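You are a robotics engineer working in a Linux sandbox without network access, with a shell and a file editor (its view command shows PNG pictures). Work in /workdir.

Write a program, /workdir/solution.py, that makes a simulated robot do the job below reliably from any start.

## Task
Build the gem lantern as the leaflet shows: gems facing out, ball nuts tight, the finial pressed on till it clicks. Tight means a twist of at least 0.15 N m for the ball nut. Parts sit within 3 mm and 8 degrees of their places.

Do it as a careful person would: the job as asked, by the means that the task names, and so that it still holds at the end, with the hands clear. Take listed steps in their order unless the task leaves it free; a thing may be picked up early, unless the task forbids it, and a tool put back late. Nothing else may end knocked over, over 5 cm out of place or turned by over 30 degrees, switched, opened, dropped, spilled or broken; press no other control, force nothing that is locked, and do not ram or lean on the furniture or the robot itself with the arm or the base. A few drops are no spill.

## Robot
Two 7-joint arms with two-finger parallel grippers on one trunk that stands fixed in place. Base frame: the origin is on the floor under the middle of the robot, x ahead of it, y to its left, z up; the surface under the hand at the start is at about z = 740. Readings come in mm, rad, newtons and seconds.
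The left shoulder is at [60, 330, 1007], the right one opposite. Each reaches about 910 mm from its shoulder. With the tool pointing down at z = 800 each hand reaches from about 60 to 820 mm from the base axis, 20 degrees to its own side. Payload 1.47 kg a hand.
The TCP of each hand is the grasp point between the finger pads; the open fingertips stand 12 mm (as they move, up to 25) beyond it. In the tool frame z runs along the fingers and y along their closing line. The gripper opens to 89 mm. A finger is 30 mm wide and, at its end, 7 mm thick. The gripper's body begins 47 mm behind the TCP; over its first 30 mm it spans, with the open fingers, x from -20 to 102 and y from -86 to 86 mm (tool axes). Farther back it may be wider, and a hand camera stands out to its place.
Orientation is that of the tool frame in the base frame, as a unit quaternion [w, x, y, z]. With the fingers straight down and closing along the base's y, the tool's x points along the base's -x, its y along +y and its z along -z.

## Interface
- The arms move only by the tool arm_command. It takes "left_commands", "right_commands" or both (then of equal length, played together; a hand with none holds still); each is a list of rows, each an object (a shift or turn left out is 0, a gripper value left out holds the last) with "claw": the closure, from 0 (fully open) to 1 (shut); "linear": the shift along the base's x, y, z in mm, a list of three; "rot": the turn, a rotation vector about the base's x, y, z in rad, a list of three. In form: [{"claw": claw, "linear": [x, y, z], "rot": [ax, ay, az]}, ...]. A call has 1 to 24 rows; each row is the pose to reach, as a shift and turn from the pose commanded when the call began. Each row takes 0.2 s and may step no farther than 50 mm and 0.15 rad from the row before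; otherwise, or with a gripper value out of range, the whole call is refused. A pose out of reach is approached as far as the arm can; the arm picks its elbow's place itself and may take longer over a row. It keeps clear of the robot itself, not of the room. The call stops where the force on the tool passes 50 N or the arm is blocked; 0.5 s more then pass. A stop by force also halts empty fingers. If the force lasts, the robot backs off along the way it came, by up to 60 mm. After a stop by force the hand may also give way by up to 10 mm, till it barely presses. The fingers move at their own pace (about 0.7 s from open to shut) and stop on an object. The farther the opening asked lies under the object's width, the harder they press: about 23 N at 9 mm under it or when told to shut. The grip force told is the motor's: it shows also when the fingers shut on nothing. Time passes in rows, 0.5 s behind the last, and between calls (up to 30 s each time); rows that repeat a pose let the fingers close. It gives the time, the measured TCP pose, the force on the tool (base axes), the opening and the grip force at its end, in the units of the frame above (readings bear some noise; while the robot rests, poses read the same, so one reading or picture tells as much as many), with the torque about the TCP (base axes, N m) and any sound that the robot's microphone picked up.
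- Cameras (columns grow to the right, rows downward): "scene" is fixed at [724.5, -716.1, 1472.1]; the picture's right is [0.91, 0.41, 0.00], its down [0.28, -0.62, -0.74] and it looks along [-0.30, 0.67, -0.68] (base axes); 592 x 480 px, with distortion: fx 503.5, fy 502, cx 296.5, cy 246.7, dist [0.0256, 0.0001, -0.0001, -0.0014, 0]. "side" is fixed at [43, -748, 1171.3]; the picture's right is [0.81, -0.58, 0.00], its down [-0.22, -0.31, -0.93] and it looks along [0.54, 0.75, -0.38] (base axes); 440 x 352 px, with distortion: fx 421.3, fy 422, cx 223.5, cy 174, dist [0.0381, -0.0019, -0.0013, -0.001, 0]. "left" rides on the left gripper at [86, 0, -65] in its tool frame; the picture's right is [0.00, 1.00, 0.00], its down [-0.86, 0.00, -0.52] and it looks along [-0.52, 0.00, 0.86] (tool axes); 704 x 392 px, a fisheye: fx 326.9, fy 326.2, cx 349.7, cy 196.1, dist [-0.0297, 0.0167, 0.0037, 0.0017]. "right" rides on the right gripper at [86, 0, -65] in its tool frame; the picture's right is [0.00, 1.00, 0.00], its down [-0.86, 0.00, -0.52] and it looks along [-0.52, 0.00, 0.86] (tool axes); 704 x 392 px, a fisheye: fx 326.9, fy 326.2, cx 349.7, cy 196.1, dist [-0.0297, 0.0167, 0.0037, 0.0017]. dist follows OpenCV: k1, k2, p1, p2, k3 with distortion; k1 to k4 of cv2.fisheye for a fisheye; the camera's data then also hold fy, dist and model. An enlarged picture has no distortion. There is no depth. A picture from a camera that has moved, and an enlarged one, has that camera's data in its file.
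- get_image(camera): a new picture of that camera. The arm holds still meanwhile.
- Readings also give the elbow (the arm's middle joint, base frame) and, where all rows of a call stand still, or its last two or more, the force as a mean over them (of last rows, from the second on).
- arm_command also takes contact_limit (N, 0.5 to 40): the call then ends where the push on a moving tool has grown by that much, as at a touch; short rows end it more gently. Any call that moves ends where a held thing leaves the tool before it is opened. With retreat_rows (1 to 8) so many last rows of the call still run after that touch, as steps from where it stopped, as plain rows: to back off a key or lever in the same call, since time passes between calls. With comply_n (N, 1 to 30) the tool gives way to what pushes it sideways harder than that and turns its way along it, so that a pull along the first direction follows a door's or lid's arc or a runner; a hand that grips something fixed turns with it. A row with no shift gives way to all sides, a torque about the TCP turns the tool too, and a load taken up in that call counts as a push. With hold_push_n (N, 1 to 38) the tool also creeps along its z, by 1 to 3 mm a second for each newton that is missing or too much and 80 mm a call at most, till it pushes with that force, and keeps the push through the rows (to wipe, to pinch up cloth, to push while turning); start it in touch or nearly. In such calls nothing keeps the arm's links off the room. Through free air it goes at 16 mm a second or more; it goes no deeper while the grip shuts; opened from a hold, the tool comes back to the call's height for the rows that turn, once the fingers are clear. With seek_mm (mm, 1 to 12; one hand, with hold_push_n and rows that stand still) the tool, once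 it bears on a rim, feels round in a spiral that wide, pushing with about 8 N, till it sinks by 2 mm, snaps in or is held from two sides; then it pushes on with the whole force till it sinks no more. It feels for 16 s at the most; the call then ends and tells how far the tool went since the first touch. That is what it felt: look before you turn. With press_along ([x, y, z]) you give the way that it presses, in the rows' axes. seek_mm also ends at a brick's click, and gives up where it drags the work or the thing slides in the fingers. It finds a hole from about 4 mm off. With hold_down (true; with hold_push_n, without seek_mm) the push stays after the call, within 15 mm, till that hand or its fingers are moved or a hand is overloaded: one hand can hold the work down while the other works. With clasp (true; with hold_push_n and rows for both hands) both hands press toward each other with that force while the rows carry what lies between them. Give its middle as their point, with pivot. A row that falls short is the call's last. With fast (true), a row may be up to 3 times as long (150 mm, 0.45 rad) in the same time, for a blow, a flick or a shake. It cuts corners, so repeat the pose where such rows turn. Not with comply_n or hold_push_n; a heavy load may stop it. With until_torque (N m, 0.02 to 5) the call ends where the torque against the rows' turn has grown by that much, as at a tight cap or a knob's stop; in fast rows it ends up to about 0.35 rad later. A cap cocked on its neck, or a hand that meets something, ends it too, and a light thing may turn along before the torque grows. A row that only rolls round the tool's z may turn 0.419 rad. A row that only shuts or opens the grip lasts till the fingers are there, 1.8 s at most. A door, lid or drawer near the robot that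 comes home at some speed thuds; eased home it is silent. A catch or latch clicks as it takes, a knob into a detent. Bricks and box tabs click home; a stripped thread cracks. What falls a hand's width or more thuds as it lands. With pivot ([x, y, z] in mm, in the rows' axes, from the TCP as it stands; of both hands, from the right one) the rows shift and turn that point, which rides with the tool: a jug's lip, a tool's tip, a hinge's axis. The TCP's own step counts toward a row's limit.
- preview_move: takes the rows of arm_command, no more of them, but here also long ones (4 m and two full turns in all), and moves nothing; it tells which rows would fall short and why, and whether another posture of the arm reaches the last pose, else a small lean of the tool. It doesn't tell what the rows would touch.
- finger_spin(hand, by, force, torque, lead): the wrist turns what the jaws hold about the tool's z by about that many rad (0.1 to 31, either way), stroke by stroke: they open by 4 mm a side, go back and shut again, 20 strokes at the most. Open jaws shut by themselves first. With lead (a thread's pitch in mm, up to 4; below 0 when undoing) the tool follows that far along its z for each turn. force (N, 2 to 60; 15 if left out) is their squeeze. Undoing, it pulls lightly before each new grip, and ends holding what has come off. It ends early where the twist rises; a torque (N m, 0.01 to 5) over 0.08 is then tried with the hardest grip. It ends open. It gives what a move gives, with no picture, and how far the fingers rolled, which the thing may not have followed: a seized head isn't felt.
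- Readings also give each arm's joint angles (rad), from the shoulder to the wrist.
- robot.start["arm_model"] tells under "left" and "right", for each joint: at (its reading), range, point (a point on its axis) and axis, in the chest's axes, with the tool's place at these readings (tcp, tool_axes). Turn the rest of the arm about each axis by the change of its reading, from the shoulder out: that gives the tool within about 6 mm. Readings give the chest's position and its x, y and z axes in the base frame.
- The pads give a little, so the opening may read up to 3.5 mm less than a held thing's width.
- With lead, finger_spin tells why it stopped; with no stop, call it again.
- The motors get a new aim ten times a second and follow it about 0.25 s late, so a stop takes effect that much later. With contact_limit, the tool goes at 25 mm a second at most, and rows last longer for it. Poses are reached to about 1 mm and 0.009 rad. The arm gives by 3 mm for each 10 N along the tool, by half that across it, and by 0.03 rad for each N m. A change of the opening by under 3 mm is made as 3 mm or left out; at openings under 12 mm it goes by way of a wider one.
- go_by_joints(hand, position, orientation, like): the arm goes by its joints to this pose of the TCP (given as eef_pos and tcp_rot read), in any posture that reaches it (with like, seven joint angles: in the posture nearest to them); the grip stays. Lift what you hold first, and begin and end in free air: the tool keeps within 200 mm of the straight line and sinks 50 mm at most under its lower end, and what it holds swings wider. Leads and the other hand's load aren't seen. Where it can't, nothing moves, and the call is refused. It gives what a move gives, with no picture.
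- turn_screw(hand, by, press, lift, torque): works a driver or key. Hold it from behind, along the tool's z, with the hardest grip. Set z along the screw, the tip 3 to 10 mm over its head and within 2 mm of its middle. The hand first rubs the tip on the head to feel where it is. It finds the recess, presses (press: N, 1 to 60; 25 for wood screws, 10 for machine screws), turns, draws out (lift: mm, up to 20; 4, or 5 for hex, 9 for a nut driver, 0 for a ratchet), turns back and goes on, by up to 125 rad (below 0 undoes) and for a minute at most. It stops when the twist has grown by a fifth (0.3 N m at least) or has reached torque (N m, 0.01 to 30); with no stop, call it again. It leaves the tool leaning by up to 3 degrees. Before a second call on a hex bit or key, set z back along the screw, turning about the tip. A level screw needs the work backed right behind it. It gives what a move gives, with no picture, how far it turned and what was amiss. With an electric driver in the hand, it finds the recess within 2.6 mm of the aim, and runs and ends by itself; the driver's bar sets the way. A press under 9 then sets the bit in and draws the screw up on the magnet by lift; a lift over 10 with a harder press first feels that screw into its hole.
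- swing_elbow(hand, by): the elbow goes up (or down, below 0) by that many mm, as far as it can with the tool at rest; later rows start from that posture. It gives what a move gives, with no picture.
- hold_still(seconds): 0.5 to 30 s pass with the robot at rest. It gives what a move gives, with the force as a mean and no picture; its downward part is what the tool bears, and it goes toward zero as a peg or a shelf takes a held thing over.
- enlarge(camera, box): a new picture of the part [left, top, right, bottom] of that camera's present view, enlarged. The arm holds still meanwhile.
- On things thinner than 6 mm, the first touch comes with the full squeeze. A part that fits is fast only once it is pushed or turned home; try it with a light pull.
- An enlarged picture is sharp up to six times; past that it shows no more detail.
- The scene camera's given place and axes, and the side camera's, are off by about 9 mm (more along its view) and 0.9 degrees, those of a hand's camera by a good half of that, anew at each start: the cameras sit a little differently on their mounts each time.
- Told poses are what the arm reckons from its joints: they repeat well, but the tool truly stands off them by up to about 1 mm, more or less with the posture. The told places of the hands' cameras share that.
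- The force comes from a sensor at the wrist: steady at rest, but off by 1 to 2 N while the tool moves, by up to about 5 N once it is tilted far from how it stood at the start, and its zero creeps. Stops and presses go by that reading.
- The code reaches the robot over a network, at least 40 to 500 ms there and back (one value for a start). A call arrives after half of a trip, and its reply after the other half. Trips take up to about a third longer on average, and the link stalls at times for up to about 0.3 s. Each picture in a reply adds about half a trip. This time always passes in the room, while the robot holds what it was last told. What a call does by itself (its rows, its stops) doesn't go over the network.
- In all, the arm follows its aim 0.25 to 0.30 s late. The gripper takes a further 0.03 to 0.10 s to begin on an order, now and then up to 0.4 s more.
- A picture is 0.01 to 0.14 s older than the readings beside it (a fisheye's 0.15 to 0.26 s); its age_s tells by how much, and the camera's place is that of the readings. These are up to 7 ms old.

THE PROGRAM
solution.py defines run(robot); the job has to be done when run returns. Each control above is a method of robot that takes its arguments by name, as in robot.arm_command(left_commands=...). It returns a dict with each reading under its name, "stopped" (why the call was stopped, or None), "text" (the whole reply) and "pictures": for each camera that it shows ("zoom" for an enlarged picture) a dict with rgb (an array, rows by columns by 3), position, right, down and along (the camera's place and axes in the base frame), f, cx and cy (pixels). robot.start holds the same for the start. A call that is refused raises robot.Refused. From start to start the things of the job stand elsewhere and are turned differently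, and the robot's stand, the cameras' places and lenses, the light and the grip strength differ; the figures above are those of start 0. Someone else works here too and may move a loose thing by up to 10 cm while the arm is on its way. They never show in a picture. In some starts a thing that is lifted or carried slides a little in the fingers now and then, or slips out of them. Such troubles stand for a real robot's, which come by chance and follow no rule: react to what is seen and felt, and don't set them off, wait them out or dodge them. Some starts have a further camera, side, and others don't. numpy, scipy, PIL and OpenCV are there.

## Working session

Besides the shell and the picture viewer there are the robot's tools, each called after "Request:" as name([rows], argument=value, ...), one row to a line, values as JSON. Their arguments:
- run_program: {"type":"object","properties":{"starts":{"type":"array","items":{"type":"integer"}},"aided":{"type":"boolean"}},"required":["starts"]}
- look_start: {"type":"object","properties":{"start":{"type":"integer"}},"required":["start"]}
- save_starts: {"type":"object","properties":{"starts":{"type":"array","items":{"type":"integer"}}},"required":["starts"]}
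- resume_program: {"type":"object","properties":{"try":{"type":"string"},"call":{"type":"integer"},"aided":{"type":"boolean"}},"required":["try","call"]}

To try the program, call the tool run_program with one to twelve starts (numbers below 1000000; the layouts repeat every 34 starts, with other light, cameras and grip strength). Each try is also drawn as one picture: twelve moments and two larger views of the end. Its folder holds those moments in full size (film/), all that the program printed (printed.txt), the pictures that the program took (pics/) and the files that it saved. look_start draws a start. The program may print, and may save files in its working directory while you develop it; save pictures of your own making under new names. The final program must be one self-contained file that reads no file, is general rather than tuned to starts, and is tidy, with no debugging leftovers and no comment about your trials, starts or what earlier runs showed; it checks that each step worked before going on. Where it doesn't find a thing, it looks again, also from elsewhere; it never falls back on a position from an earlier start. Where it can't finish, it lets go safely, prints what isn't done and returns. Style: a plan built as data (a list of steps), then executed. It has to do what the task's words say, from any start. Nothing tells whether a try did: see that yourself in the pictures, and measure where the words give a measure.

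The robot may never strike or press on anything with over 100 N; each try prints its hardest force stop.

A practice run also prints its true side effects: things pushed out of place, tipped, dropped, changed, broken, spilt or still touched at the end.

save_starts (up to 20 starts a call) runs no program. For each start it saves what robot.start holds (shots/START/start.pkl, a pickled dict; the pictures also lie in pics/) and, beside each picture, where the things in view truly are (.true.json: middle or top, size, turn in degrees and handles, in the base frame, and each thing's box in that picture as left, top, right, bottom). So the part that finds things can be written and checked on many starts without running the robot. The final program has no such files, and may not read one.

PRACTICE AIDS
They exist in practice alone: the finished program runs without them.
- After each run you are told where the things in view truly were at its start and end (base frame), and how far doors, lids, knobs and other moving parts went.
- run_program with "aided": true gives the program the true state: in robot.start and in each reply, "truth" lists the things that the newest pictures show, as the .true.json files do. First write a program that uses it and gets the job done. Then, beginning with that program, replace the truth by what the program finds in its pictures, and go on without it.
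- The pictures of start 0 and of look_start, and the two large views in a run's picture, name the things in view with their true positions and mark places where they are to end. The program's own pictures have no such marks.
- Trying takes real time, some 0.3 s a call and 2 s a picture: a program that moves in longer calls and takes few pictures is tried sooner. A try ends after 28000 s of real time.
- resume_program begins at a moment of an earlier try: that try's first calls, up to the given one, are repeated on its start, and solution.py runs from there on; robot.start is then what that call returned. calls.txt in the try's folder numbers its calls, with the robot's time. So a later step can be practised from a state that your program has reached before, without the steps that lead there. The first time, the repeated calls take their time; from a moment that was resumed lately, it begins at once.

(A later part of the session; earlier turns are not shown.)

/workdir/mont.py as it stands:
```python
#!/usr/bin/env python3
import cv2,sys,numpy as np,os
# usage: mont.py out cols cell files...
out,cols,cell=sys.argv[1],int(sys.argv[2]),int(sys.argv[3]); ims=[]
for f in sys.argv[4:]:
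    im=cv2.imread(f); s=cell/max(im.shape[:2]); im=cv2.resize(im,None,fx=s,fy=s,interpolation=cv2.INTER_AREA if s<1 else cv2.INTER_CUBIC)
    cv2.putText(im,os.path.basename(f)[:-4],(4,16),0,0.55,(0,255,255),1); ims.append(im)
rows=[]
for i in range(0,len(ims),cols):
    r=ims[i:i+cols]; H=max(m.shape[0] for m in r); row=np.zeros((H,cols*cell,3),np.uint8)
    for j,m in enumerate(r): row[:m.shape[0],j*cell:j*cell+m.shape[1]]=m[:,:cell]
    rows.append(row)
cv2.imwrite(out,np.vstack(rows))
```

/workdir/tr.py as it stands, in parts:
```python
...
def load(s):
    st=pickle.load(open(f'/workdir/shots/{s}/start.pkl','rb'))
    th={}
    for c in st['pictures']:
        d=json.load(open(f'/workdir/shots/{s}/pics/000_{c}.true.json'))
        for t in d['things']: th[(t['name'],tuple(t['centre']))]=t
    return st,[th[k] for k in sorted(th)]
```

View /workdir/tmp/a.png

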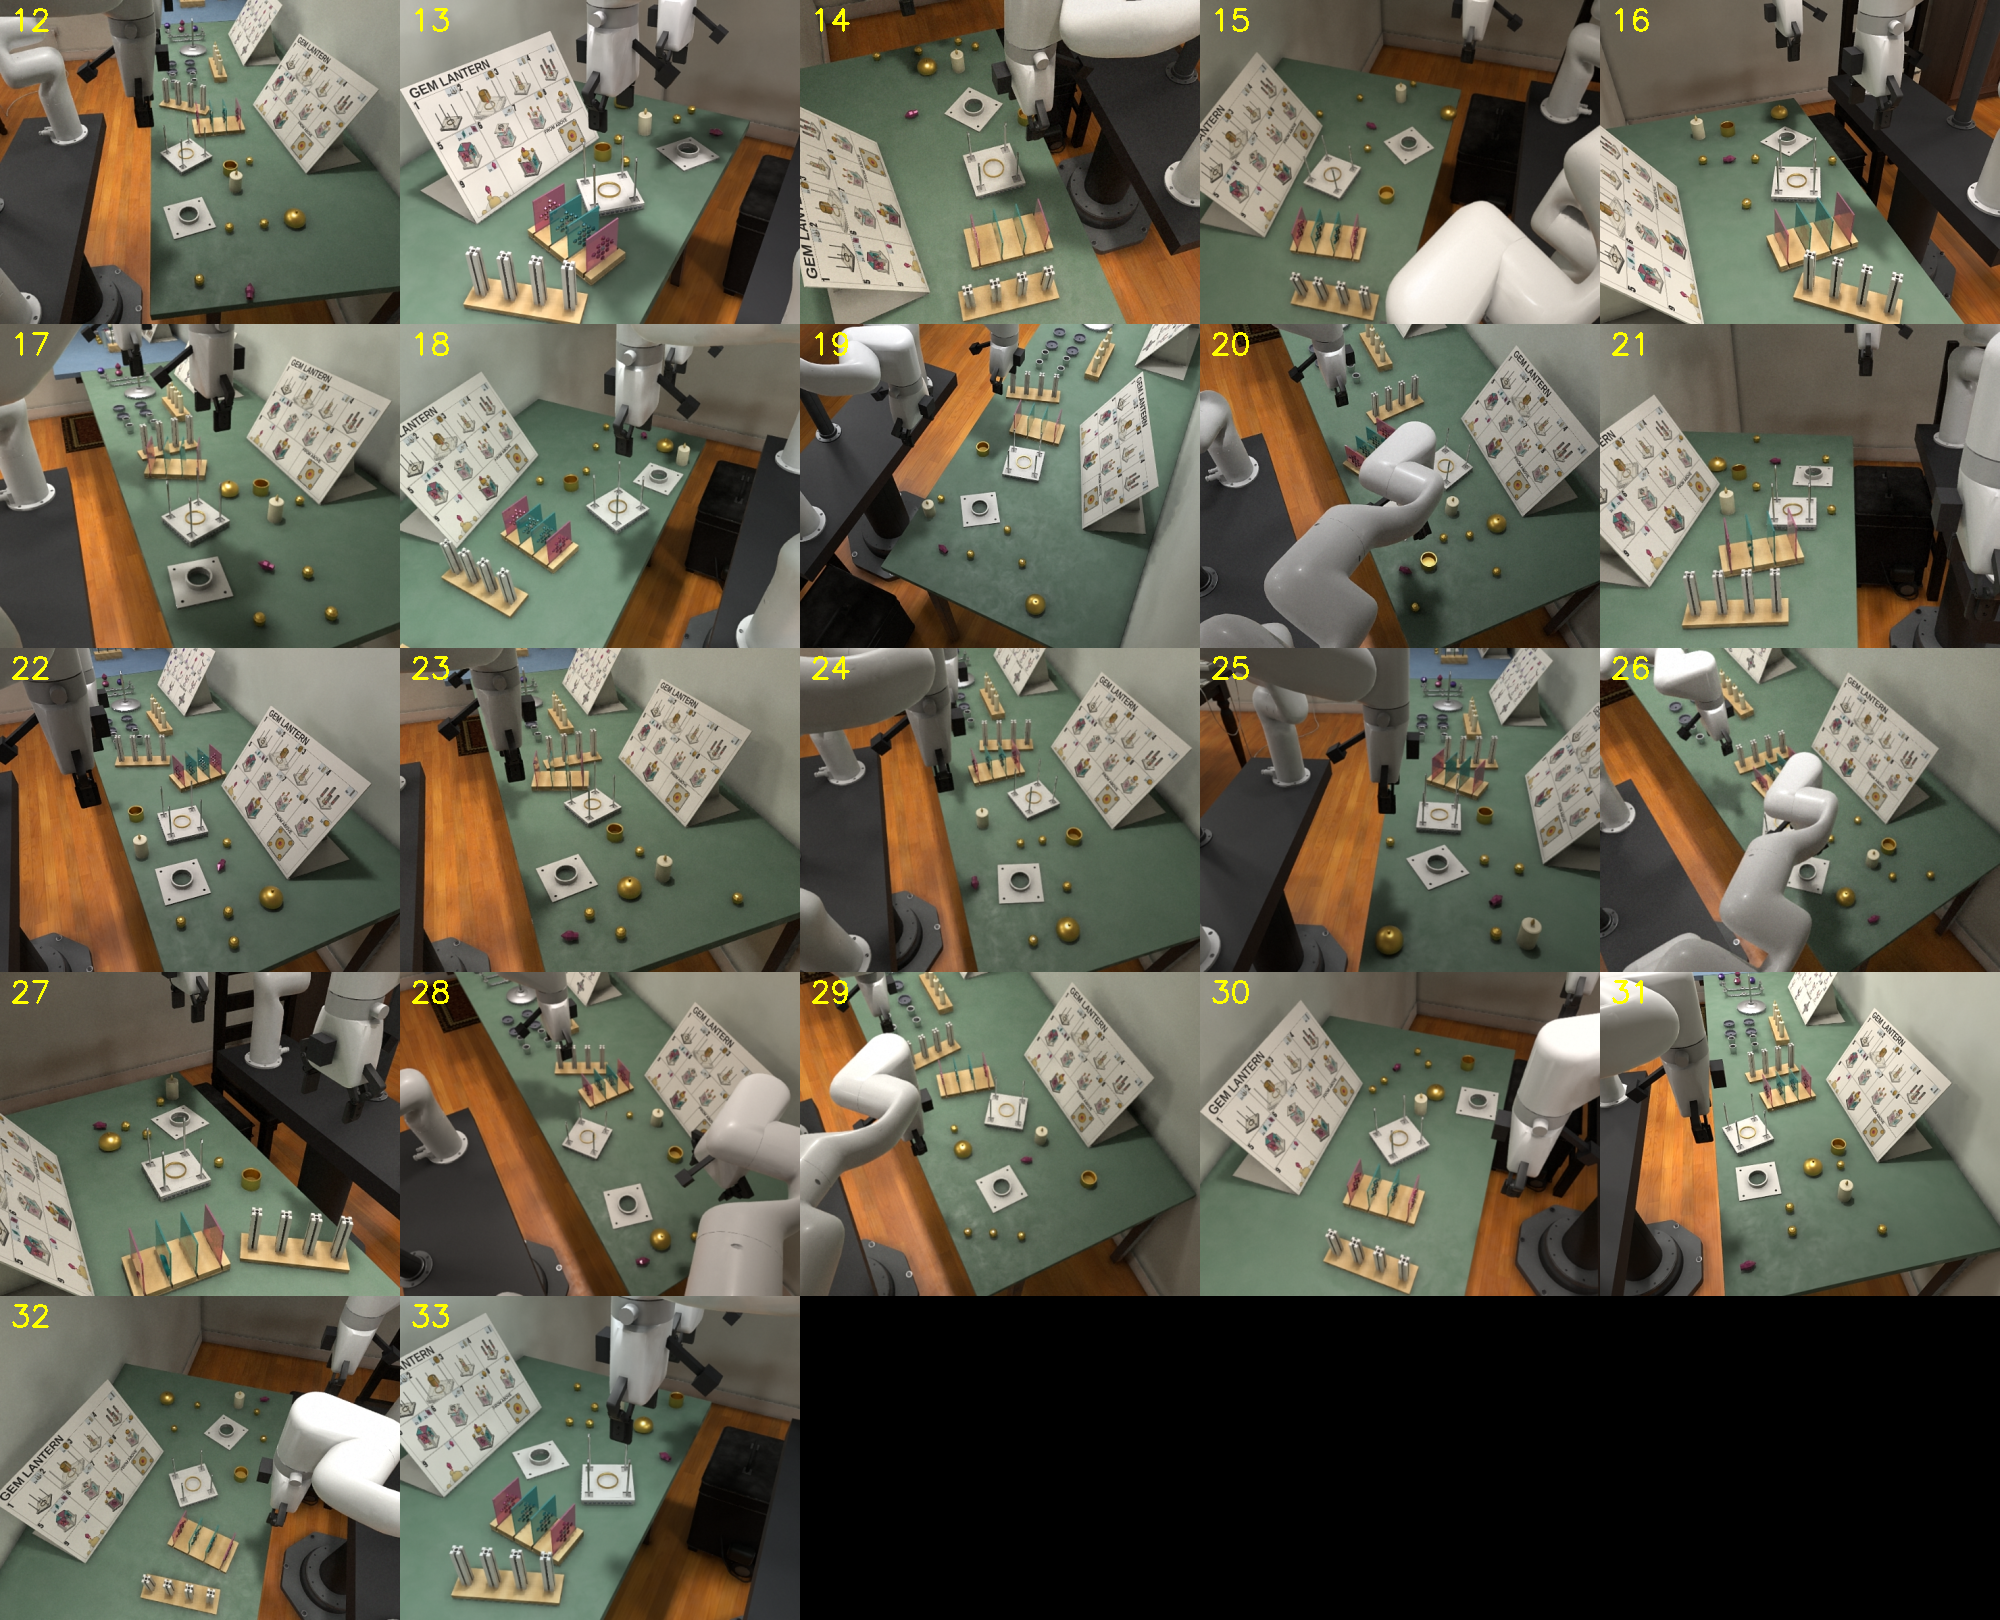

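Request:
run_program(starts=[8])

```text
start 8: the program ran to its end; ended at 177 s after 115 calls; force stops 0; side effects: none; picture: runs/005_start8/film.png
truly, at the start (base frame, mm): lantern base middle [626.0, 157.0, 804.0], turned 71.0 degrees; grooved post middle [397.0, 465.0, 802.0], turned -85.0 degrees; gem pane middle [392.0, 338.0, 793.0], turned -97.0 degrees; grooved post middle [449.0, 469.0, 802.0], turned -85.0 degrees; gem pane middle [440.0, 332.0, 793.0], turned -97.0 degrees; grooved post middle [500.0, 474.0, 802.0], turned -85.0 degrees; gem pane middle [535.0, 321.0, 793.0], turned -97.0 degrees; grooved post middle [552.0, 478.0, 802.0], turned -85.0 degrees; gem pane middle [488.0, 327.0, 793.0], turned -97.0 degrees; votive holder middle [655.0, -106.0, 756.0], turned -143.0 degrees; votive candle middle [755.0, -269.0, 779.0], turned -6.0 degrees; lantern top middle [466.0, 127.0, 749.0], turned -2.0 degrees; lantern dome middle [730.0, -199.0, 762.0], turned -8.0 degrees; ball nut middle [736.0, -77.0, 752.0], turned -3.0 degrees; ball nut middle [594.0, -253.0, 752.0], turned -27.0 degrees; ball nut middle [460.0, -177.0, 752.0], turned 154.0 degrees
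truly, at the end (base frame, mm): lantern base middle [626.0, 157.0, 804.0], turned 71.0 degrees; grooved post middle [397.0, 465.0, 802.0], turned -85.0 degrees; gem pane middle [392.0, 338.0, 793.0], turned -97.0 degrees; grooved post middle [449.0, 469.0, 802.0], turned -85.0 degrees; gem pane middle [440.0, 332.0, 793.0], turned -97.0 degrees; grooved post middle [500.0, 474.0, 802.0], turned -85.0 degrees; gem pane middle [535.0, 321.0, 793.0], turned -97.0 degrees; grooved post middle [552.0, 478.0, 802.0], turned -85.0 degrees; gem pane middle [488.0, 327.0, 793.0], turned -97.0 degrees; votive holder middle [655.0, -106.0, 756.0], turned -143.0 degrees; votive candle middle [755.0, -269.0, 779.0], turned -6.0 degrees; lantern top middle [466.0, 127.0, 749.0], turned -2.0 degrees; lantern dome middle [730.0, -199.0, 762.0], turned -8.0 degrees; ball nut middle [736.0, -77.0, 752.0], turned -3.0 degrees; ball nut middle [594.0, -253.0, 752.0], turned -27.0 degrees; ball nut middle [460.0, -177.0, 752.0], turned 154.0 degrees
 [-0.03, 0.01, 0.0] w 88.9 0.1
[1.1, 0.894, -1.26, 1.419, 0.845, 1.428, -0.682]
 25.2 [686.1, 157.0, 991.2] [180.3   0. ] F [0.2, -0.1, 0.5] T [0.01, 0.02, 0.0] w 88.9 0.1
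[0.805, 0.969, -1.22, 0.962, 0.887, 1.662, -0.073]
short left [710.29841433 157.         908.61818733] [694.5 158.5 958.3] (np.float64(180.12207799624673), np.float64(-7.7959059346747095)) ['right_elbow: [-105.0, -501.0, 1186.1]', "left joints allow a turn about the tool's z of: [3.142, -2.967]", 'chest position: [0.2, 0.2, 1007.0]', 'chest axes: [[1.0, 0.0001, 0.0], [-0.0001, 1.0, 0.0], [0.0, 0.0, 1.0]]']
 27.1 [694.5, 158.5, 958.3] [180.1  -7.8] F [-0.1, 0.0, 0.0] T [0.0, 0.0, 0.02] w 88.9 0.1
[0.41, 1.161, -1.007, 0.363, 0.929, 1.906, 0.103]
 30.3 [614.5, 156.2, 950.0] [179.9  15.2] F [0.2, 0.0, 0.5] T [0.01, 0.05, 0.0] w 88.9 0.1
[1.484, 0.773, -1.449, 1.848, 0.869, 1.031, -0.227]
 32.8 [640.0, 165.0, 934.7] [2.103e+02 1.000e-01] F [0.1, 0.3, 0.2] T [-0.04, 0.01, -0.01] w 88.9 0.1
[1.098, 0.92, -1.309, 1.431, 0.88, 1.45, 0.326]
 35.8 [626.2, 172.5, 934.4] [2.702e+02 1.000e-01] F [0.4, -0.1, 0.2] T [0.02, 0.05, -0.01] w 88.9 0.2
[1.18, 1.009, -1.464, 1.508, 1.0, 1.513, 1.292]
 38.1 [615.2, 169.6, 934.1] [309.9   0. ] F [0.6, 0.3, 0.2] T [-0.04, 0.09, 0.0] w 88.9 0.0
[1.23, 1.07, -1.55, 1.552, 1.07, 1.56, 1.955]
short right [526.94083098 127.         888.57265836] [522.5 126.3 890.4] (np.float64(-180.22611008420802), np.float64(-18.64204819164691)) ['right hand out of reach, approached as far as the arm can: row 3 (row 3: the arm is stretched; short by 4.0 mm and 0.017 rad)', "right joints allow a turn about the tool's z of: [2.269, -3.84]", 'chest position: [0.2, 0.1, 1007.0]', 'chest axes: [[1.0, 0.0, 0.0], [0.0, 1.0, 0.0], [0.0, 0.0, 1.0]]']
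short right [ 770.24257231 -277.80030323  891.26117162] [ 768.8 -277.8  888.5] (np.float64(-29.545348239678276), np.float64(0.08157999793107865)) ['right_elbow: [349.0, -303.0, 1074.9]', "right joints allow a turn about the tool's z of: [5.585, -0.349]", 'chest position: [0.3, -0.1, 1007.0]', 'chest axes: [[1.0, -0.0003, -0.0001], [0.0003, 1.0, 0.0001], [0.0001, -0.0001, 1.0]]']
short right [ 698.06421174 -248.27706781  867.98418615] [ 699.6 -248.6  870.8] (np.float64(-20.247559657637595), np.float64(-24.84255000830315)) ['right_elbow: [219.9, -206.1, 1225.0]', "right joints allow a turn about the tool's z of: [6.283, -0.698]", 'chest position: [0.2, 0.1, 1007.0]', 'chest axes: [[1.0, -0.0001, -0.0001], [0.0001, 1.0, 0.0], [0.0001, 0.0, 1.0]]']
```

```bash
cd /workdir; python3 - <<'E'
import pickle,cv2,os
L=pickle.load(open('runs/005_start8/log.pkl','rb'))
os.makedirs('tmp/v',exist_ok=True)
for i,e in enumerate(L): cv2.imwrite(f'tmp/v/{i:02d}{e["tag"]}.png',e['pic']['rgb'][...,::-1])
print([(i,e['tag']) for i,e in enumerate(L)])
E
cd tmp/v; ../../mont.py ../a.png 3 660 01fing.png 03fing.png 05fing.png *hand.png 04fing.png;  ../../mont.py ../b.png 5 400 *finial.png *nut.png *holder.png *dome.png *candle.png
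```

```text
[(0, 'fing'), (1, 'fing'), (2, 'fing'), (3, 'fing'), (4, 'fing'), (5, 'fing'), (6, 'fing'), (7, 'fing'), (8, 'base'), (9, 'base'), (10, 'base'), (11, 'base'), (12, 'base'), (13, 'base'), (14, 'base'), (15, 'base'), (16, 'base'), (17, 'top'), (18, 'top'), (19, 'top'), (20, 'post'), (21, 'posttop'), (22, 'postrack'), (23, 'post'), (24, 'posttop'), (25, 'postrack'), (26, 'post'), (27, 'posttop'), (28, 'postrack'), (29, 'panes'), (30, 'panes'), (31, 'panes'), (32, 'hand'), (33, 'hand'), (34, 'top'), (35, 'top'), (36, 'top'), (37, 'top'), (38, 'top'), (39, 'top'), (40, 'fing'), (41, 'fing'), (42, 'fing'), (43, 'fing'), (44, 'nut'), (45, 'nut'), (46, 'nut'), (47, 'nut'), (48, 'finial'), (49, 'finial'), (50, 'finial'), (51, 'finial'), (52, 'finial'), (53, 'holder'), (54, 'holder'), (55, 'dome'), (56, 'dome'), (57, 'candle'), (58, 'candle')]
```

View /workdir/tmp/a.png

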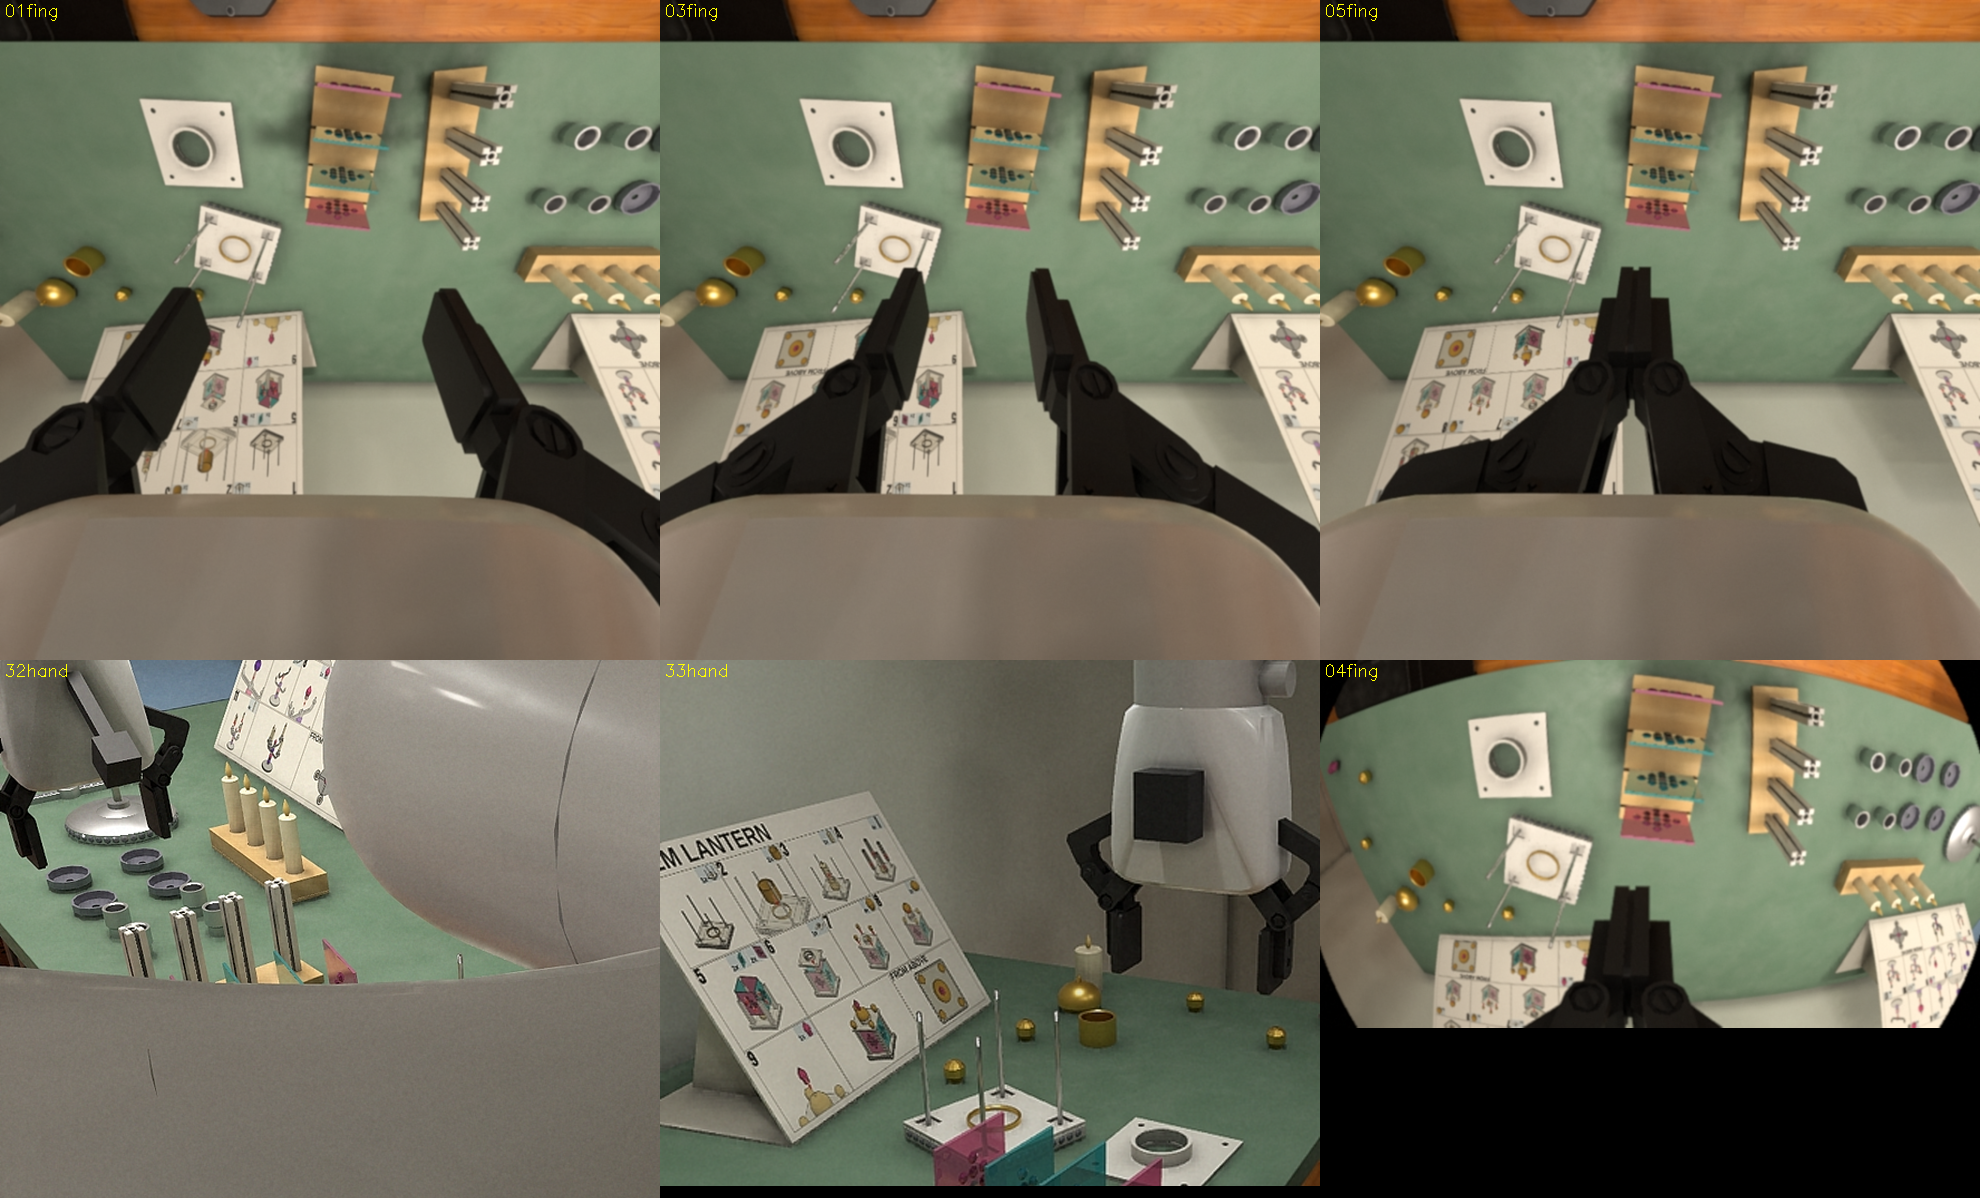

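View /workdir/tmp/b.png

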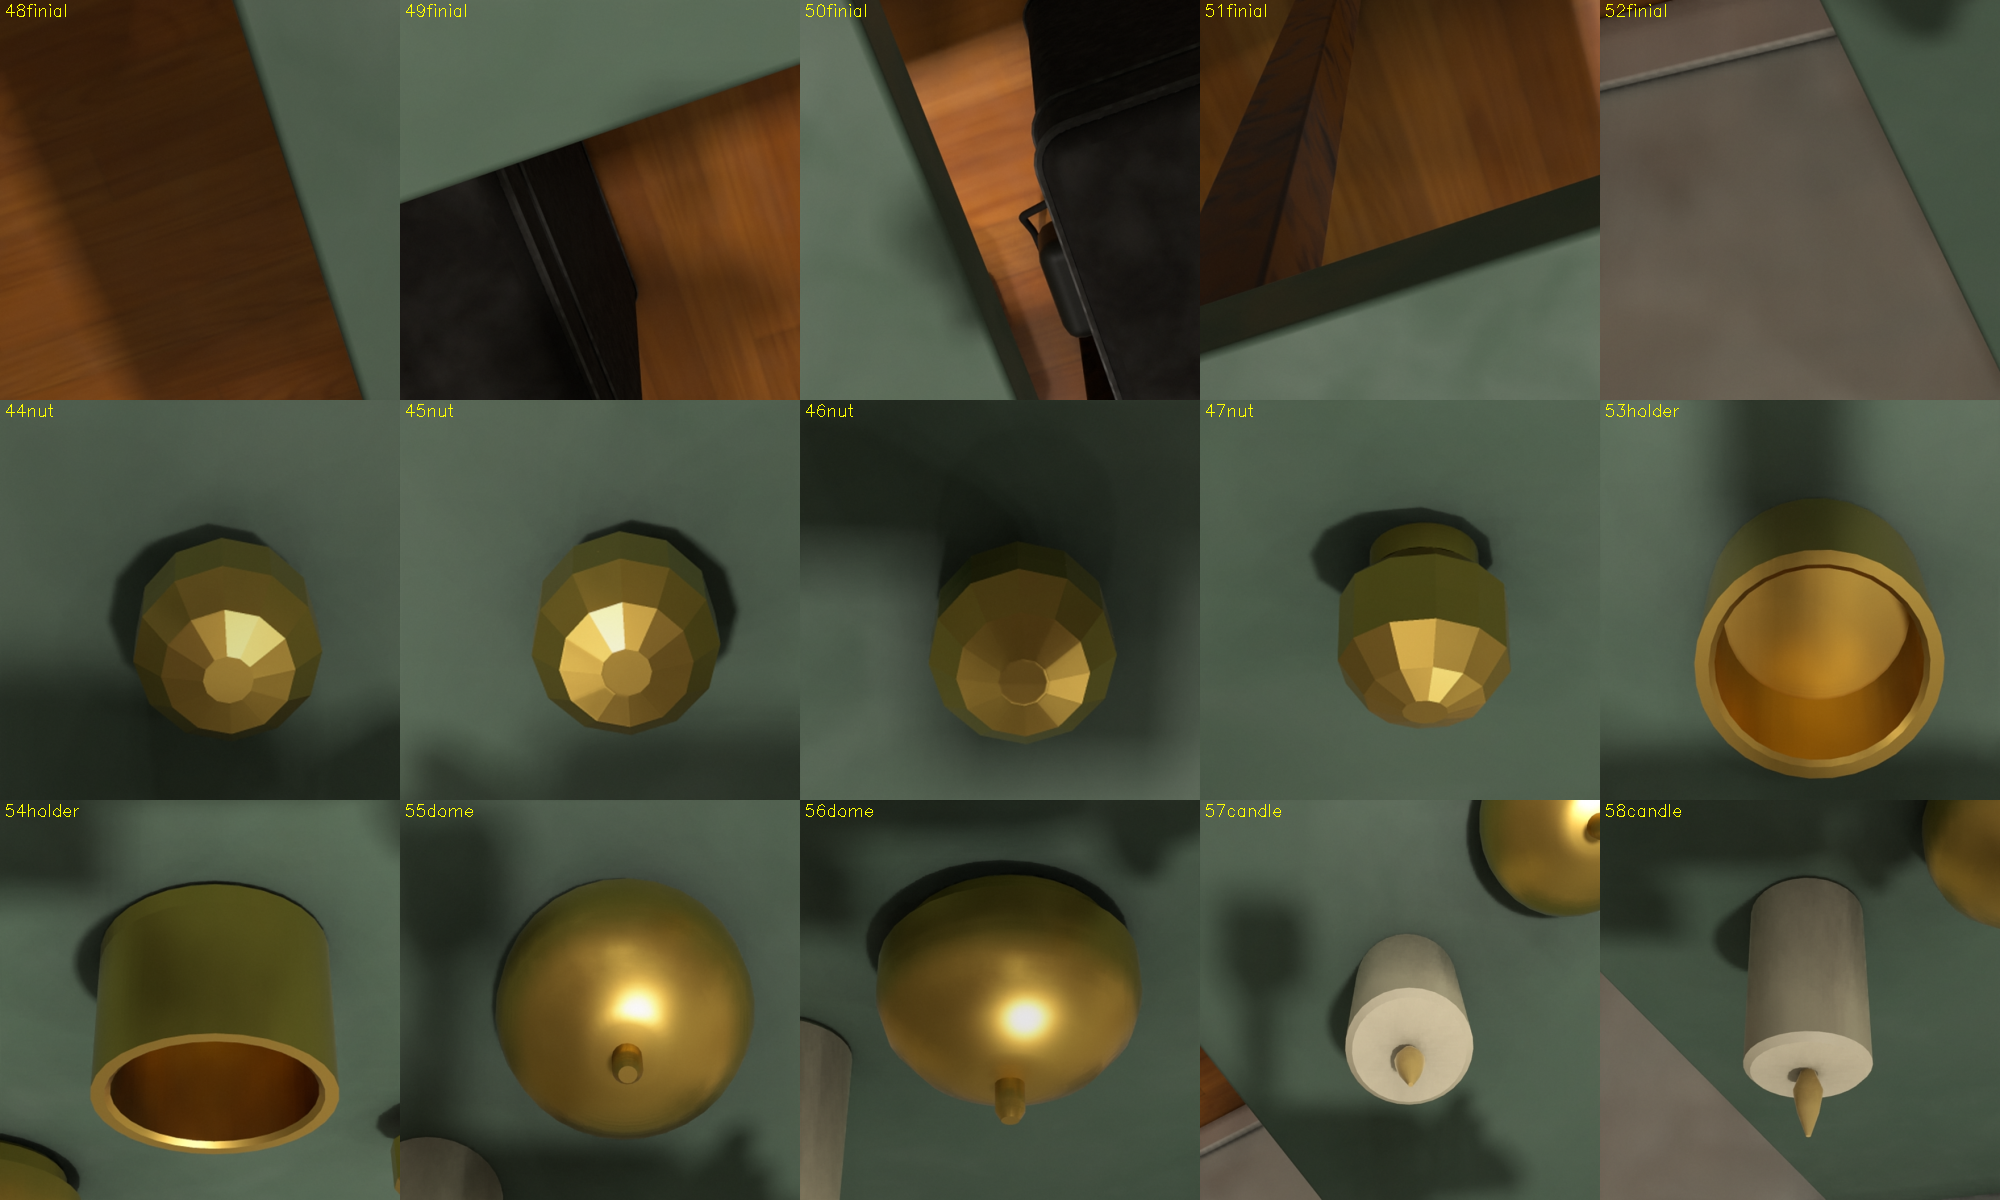

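```bash
cd /workdir; cat > src/a_geom.py <<'E'
"""Builds the gem lantern with two arms, by fitting models of its parts to pictures."""
import itertools
from dataclasses import dataclass, field

import cv2
import numpy as np
from scipy import ndimage
from scipy.spatial import ConvexHull
from scipy.spatial.transform import Rotation


# ---------------------------------------------------------------- frames (mm, degrees)

def shift(x=0.0, y=0.0, z=0.0):
    frame = np.eye(4)
    frame[:3, 3] = x, y, z
    return frame


def turn(x=0.0, y=0.0, z=0.0):
    frame = np.eye(4)
    frame[:3, :3] = cv2.Rodrigues(np.radians([float(x), float(y), float(z)]))[0]
    return frame


def nudge(v):
    return shift(*v[:3]) @ turn(*v[3:6])


def inverse(frame):
    return np.linalg.inv(frame)


def apply(frame, points):
    return np.asarray(points, float) @ frame[:3, :3].T + frame[:3, 3]


def wrap(angle, period=360.0):
    return (angle + period / 2) % period - period / 2


def heading(v):
    return float(np.degrees(np.arctan2(v[1], v[0])))


def unit(degrees):
    return np.array([np.cos(np.radians(degrees)), np.sin(np.radians(degrees)), 0.0])


def norm(v):
    return np.linalg.norm(v, axis=-1)


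def lean(frame):
    """The angle between a frame's z and the vertical."""
    return float(np.degrees(np.arccos(np.clip(frame[2, 2], -1, 1))))


# ---------------------------------------------------------------- shapes

class Convex:
    """A convex solid: its planes, and its edges with the two faces that meet at each."""

    def __init__(self, points, creases=True):
        points = np.asarray(points, float)
        hull = ConvexHull(points)
        self.corners = points[hull.vertices]
        self.planes = np.unique(np.round(hull.equations, 5), axis=0)
        ends, faces = [], []
        for i, neighbours in enumerate(hull.neighbors):
            for k, j in enumerate(neighbours):
                if j > i and hull.equations[i, :3] @ hull.equations[j, :3] < 0.99999:
                    ends.append(points[np.delete(hull.simplices[i], k)])
                    faces.append(hull.equations[[i, j]])
        self.ends, self.faces = np.array(ends), np.array(faces)
        self.sharp = creases & (np.sum(self.faces[:, 0, :3] * self.faces[:, 1, :3], 1) < 0.5)

    def edges(self, eye):
        front = self.faces[..., :3] @ eye + self.faces[..., 3] > 0
        return self.ends[(front[:, 0] != front[:, 1]) | (front[:, 0] & self.sharp)]

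    def hides(self, points, eye, grow):
        height = points @ self.planes[:, :3].T + self.planes[:, 3] - grow
        slope = (eye - points) @ self.planes[:, :3].T
        at = -height / np.where(np.abs(slope) < 1e-9, 1e-9, slope)
        enter = np.where(slope < 0, at, 0).max(1)
        return np.maximum(enter, 0) < np.where(slope >= 0, at, 1).min(1)


class Shape:
    """Convex solids, with wires for further lines on them such as the rims of holes."""

    def __init__(self, solids, wires=()):
        self.solids = list(solids)
        self.wires = [np.stack([w, np.roll(w, 1, 0)], 1) for w in wires]
        self.corners = np.vstack([s.corners for s in self.solids])
        self.middle = (self.corners.min(0) + self.corners.max(0)) / 2

    def hides(self, points, eye, grow=-0.05):
        hidden = np.zeros(len(points), bool)
        for solid in self.solids:
            hidden |= solid.hides(points, eye, grow)
        return hidden

    def outline(self, eye, count=400):
        """Evenly spread points on the lines that show from the eye, and the lines' directions."""
        ends = np.vstack([s.edges(eye) for s in self.solids] + self.wires)
        length = norm(ends[:, 1] - ends[:, 0])
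        total = np.cumsum(length)
        at = (np.arange(count) + 0.5) * total[-1] / count
        k = np.searchsorted(total, at)
        along = (ends[k, 1] - ends[k, 0]) / length[k, None]
        points = ends[k, 1] - along * (total[k] - at)[:, None]
        shown = ~self.hides(points, eye)
        return points[shown], along[shown]


def circle(radius, z, x=0.0, y=0.0, sides=24, phase=0.0):
    a = np.radians(phase + np.arange(sides) * 360 / sides)
    return np.column_stack([x + radius * np.cos(a), y + radius * np.sin(a), np.full(sides, z, float)])


def square(half, z, x=0.0, y=0.0):
    return circle(half * 2 ** 0.5, z, x, y, 4, 45)


def block(xs, ys, zs, creases=True):
    return Convex(list(itertools.product(xs, ys, zs)), creases)


def lathe(profile, x=0.0, y=0.0, sides=24, phase=0.0, creases=True):
    return Convex(np.vstack([circle(r, z, x, y, sides, phase) for r, z in profile]), creases)


# ---------------------------------------------------------------- pictures

class View:
    """A picture without distortion, and the frame of its camera."""

    def __init__(self, picture, mount=None):
        self.rgb = np.ascontiguousarray(picture["rgb"])
        self.f, self.centre = picture["f"], np.array([picture["cx"], picture["cy"]]) - PIXEL_ORIGIN
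        self.told = shift(*picture["position"])
        axes = np.column_stack([picture[k] for k in ("right", "down", "along")])
        self.told[:3, :3] = Rotation.from_matrix(axes).as_matrix()
        self.frame = self.told if mount is None else self.told @ mount
        self.size = np.array(self.rgb.shape[1::-1])
        self.tensors = {}

    def pixels(self, points):
        """Where points, given in the camera's frame, lie in the picture."""
        return self.centre + self.f * points[..., :2] / np.maximum(points[..., 2:], 1e-3)

    def project(self, points):
        return self.pixels(apply(inverse(self.frame), points))

    def inside(self, pixels, margin=0.0):
        return np.all((pixels >= margin) & (pixels <= self.size - 1 - margin), -1)

    def onto(self, pixels, z):
        """Where the rays through pixels meet the level z."""
        flat = (np.asarray(pixels, float) - self.centre) / self.f
        rays = np.concatenate([flat, np.ones_like(flat[..., :1])], -1) @ self.frame[:3, :3].T
        return self.frame[:3, 3] + rays * (z - self.frame[2, 3]) / rays[..., 2:]

    def contrast(self, pixels, normals, blur, shade):
        """The step of colour across the normals; shade weighs the step of brightness."""
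        if (blur, shade) not in self.tensors:
            smooth = cv2.GaussianBlur(self.rgb.astype(np.float32), (0, 0), blur) + 6
            level = cv2.GaussianBlur(smooth, (0, 0), 2 * blur + 2)
            slopes = []
            for dx, dy in ((1, 0), (0, 1)):
                slope = cv2.Sobel(smooth, cv2.CV_32F, dx, dy, scale=(blur + 1) * 2.5 / 8) / level
                slopes.append(slope - (1 - shade) * slope.mean(2, keepdims=True))
            gx, gy = slopes
            self.tensors[blur, shade] = np.dstack([(gx * gx).sum(2), (gx * gy).sum(2), (gy * gy).sum(2)])
        at = pixels.astype(np.float32)
        t = cv2.remap(self.tensors[blur, shade], at[..., 0], at[..., 1], cv2.INTER_LINEAR)
        nx, ny = normals[..., 0], normals[..., 1]
        across = t[..., 0] * nx * nx + 2 * t[..., 1] * nx * ny + t[..., 2] * ny * ny
        along = t[..., 0] + t[..., 2] - across
        return np.sqrt(np.maximum(across - 2 * along, 0))


PIXEL_ORIGIN = 0.5


@dataclass
class Sighting:
    """A shape in a view. Parameters give its frame (place) and, if it is fitted too, the camera's."""
    view: View
    shape: Shape
    place: callable
    cover: list = field(default_factory=list)
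    camera: callable = None
    shade: float = 0.25
    count: int = 400

    def to_camera(self, x):
        return inverse(self.camera(x) if self.camera else self.view.frame) @ self.place(x)

    def sample(self, x):
        """The outline's points that nothing covers, their pixels, normals and pixels per mm."""
        frame = self.to_camera(x)
        eye = inverse(frame)[:3, 3]
        points, along = self.shape.outline(eye, self.count)
        for shape, where in self.cover:
            into = inverse(where) @ self.place(x)
            shown = ~shape.hides(apply(into, points), apply(into, eye), 0.8)
            points, along = points[shown], along[shown]
        seen = apply(frame, points)
        pixels = self.view.pixels(seen)
        tangent = self.view.pixels(apply(frame, points + 0.1 * along)) - pixels
        scale = self.view.f / np.maximum(seen[:, 2], 1)
        keep = self.view.inside(pixels, 5) & (norm(tangent) > 0.015 * scale)
        normals = np.column_stack([tangent[:, 1], -tangent[:, 0]])[keep] / norm(tangent[keep])[:, None]
        return points[keep], pixels[keep], normals, scale[keep]

    def slopes(self, x, points):
        """How the points' pixels move with each parameter."""
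        here = self.view.pixels(apply(self.to_camera(x), points))
        return np.stack([(self.view.pixels(apply(self.to_camera(x + step), points)) - here) / 0.01
                         for step in 0.01 * np.eye(len(x))], -1)


def search(sightings, x, spans, steps):
    """The parameters, on a grid around x, that put most of the outlines on steps of colour."""
    x = np.array(x, float)
    axes = [np.arange(-round(a / s), round(a / s) + 1) * s for a, s in zip(spans, steps)]
    near = np.array(list(itertools.product(*axes[:2])))
    near = np.hstack([near, np.zeros((len(near), len(x) - 2))])
    best = (-1.0, x)
    for rest in itertools.product(*axes[2:]):
        centre = x + np.concatenate([[0, 0], rest])
        score, count = np.zeros(len(near)), 1
        for sighting in sightings:
            points, pixels, normals, scale = (a[::2] for a in sighting.sample(centre))
            if len(points):
                moved = pixels + np.einsum("pij,hj->hpi", sighting.slopes(centre, points), near)
                blur = float(np.clip(round(0.5 * steps[0] * scale.mean()), 1, 6))
                step = sighting.view.contrast(moved, normals, blur, sighting.shade)
                score += (step / (step + 0.12)).sum(1)
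                count += len(points)
        if score.max() / count > best[0]:
            best = (score.max() / count, centre + near[score.argmax()])
    return best[1]


def fit(sightings, x, spread, reaches=(1.6, 1.0, 0.6, 0.4, 0.4)):
    """Draws the outlines onto the nearest steps of colour; also tells the share that found one."""
    x = np.array(x, float)
    prior, share = x.copy(), 0.0
    for reach in reaches:
        normal = np.diag(1 / np.square(np.asarray(spread, float)))
        pull = normal @ (prior - x)
        met, count = 0, 0
        for sighting in sightings:
            points, pixels, normals, scale = sighting.sample(x)
            if not len(points):
                continue
            width = max(reach * scale.mean(), 2.0)
            offsets = np.linspace(-1.5, 1.5, 2 * int(2 * width) + 3) * width
            line = pixels[:, None] + offsets[:, None] * normals[:, None]
            step = sighting.view.contrast(line, normals[:, None], 1.2, sighting.shade)
            left, mid, right = step[:, :-2], step[:, 1:-1], step[:, 2:]
            worth = (mid > left) * (mid >= right) * mid / (mid + 0.15) * np.exp(-0.5 * (offsets[1:-1] / width) ** 2)
            k = worth.argmax(1)
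            a, b, c = (m[np.arange(len(k)), k] for m in (left, mid, right))
            miss = offsets[k + 1] + (offsets[1] - offsets[0]) * 0.5 * (c - a) / np.maximum(2 * b - a - c, 1e-6)
            found = (worth.max(1) > 0) & (b > 0.035)
            miss = np.where(found, miss, 0)
            weight = found * b / (b + 0.1) / (1 + (2 * miss / width) ** 2) / (0.5 * scale) ** 2
            rows = np.einsum("pi,pij->pj", normals, sighting.slopes(x, points))
            normal += rows.T @ (rows * weight[:, None])
            pull += rows.T @ (weight * miss)
            met += np.sum(found & (np.abs(miss) < np.maximum(0.45 * scale, 1.2)))
            count += len(points)
        x += np.linalg.solve(normal, pull)
        share = met / max(count, 30)
    return x, share

E
cat > dbg.py <<'E'
import cv2,numpy as np
def overlay(sights,x,name=None):
    ims={}
    for s in sights:
        im=ims.setdefault(id(s.view),s.view.rgb[...,::-1].copy())
        for p in s.sample(x)[1]:
            cv2.circle(im,(int(round(p[0]*16)),int(round(p[1]*16))),12,(0,0,255),-1,cv2.LINE_AA,4)
    ims=list(ims.values())
    if name: sheet(ims,name)
    return ims
def sheet(ims,name,cols=3,cell=660):
    out=[]
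    for m in ims:
        s=cell/max(m.shape[:2]); r=cv2.resize(m,None,fx=s,fy=s,interpolation=cv2.INTER_AREA if s<1 else cv2.INTER_CUBIC)
        if r.ndim==2: r=cv2.cvtColor(r,cv2.COLOR_GRAY2BGR)
        c=np.zeros((cell,cell,3),np.uint8); c[:r.shape[0],:r.shape[1]]=r[:cell,:cell]; out.append(c)
    cols=min(cols,len(out))
    while len(out)%cols: out.append(np.zeros_like(out[0]))
    cv2.imwrite(name,np.vstack([np.hstack(out[i:i+cols]) for i in range(0,len(out),cols)]))
def ortho(v,frame,half,res=None,grid=10,n=660):
    g=np.linspace(-half,half,n); X,Y=np.meshgrid(g,-g)
    P=np.stack([X,Y,0*X],-1)@frame[:3,:3].T+frame[:3,3]
    u=v.project(P).astype(np.float32)
    im=cv2.remap(v.rgb[...,::-1].copy(),u[...,0],u[...,1],cv2.INTER_CUBIC)
    if grid:
        o=im.copy()
        for k in range(-int(half//grid),int(half//grid)+1):
            p=int(round((k*grid+half)/(2*half)*(n-1)))
            cv2.line(o,(p,0),(p,n),(255,255,0) if k else (0,0,255),1); cv2.line(o,(0,p),(n,p),(255,255,0) if k else (0,0,255),1)
        im=cv2.addWeighted(im,0.7,o,0.3,0)
    return im
E
cat > tmp/c1.py <<'E'
import sys; sys.path[:0]=['/workdir','/workdir/src']
from a_geom import *; import a_geom
from dbg import *
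import pickle
np.set_printoptions(precision=3,suppress=True,linewidth=160)
L=pickle.load(open('runs/005_start8/log.pkl','rb'))
print({k:v for k,v in L[1]['pic'].items() if k!='rgb'})
flat=Shape([block([-57,57],[-57,57],[-0.2,0])])
def sq(h): return Shape([block([-h,h],[-h,h],[-0.2,0])])
for hand in('left','right'):
  for h in (56.8,57,57.2):
    S=[]
    for e in L:
        if e['hand']==hand and e['tag']=='top':
            v=View(e['pic']); S.append(Sighting(v,sq(h),lambda x:shift(*x[6:9])@turn(z=x[9]),camera=lambda x,v=v:v.told@nudge(x),shade=0.5))
        if e['hand']==hand and e['tag']=='base':
            v=View(e['pic']); S.append(Sighting(v,sq(59),lambda x:shift(*x[10:13])@turn(z=x[13]),camera=lambda x,v=v:v.told@nudge(x),shade=0.5))
    x=np.array([0,0,0,0,0,0,466,127,744,-2,626,157,758,71.])
    x,sh=fit(S,x,[5,5,5,1,1,1,5,5,5,5,5,5,5,5],reaches=(8,8,6,5,4,3,2,2,1.5,1,1,.6,.4,.4))
    print(hand,h,x,sh)
  if hand=='left': overlay(S[3:],x,'tmp/a.png')
E
python3 tmp/c1.py
```

```text
{'position': array([ 374.4,  306. , 1113.4]), 'right': array([ 0.001,  1.   , -0.   ]), 'down': array([ 0.856, -0.001,  0.516]), 'along': array([ 0.516, -0.   , -0.856]), 'f': 280.7, 'cx': 351.2, 'cy': 245.0, 'age_s': 0.22}
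left 56.8 [  5.947  -0.1    12.316  -0.053  -0.493   0.555 465.101 126.505 742.6    -2.835 626.364 156.343 759.184  69.947] 0.7952083333333333
left 57 [  5.986  -0.03   12.329  -0.038  -0.501   0.557 464.937 126.748 742.62   -2.871 626.365 156.343 759.18   69.941] 0.8010416666666667
left 57.2 [  5.986  -0.104  12.309  -0.055  -0.501   0.557 464.807 126.854 742.373  -2.903 626.364 156.343 759.192  69.942] 0.7979166666666667
right 56.8 [ -2.982  -3.624   0.577  -0.005   0.023   0.162 466.027 127.014 744.194  -2.629 626.    157.    758.     71.   ] 0.995
right 57 [ -3.002  -3.53   -0.241  -0.005   0.025   0.163 466.028 127.015 744.175  -2.63  626.    157.    758.     71.   ] 0.995
right 57.2 [ -3.016  -3.437  -1.061  -0.006   0.025   0.165 466.029 127.017 744.158  -2.631 626.    157.    758.     71.   ] 0.995
```

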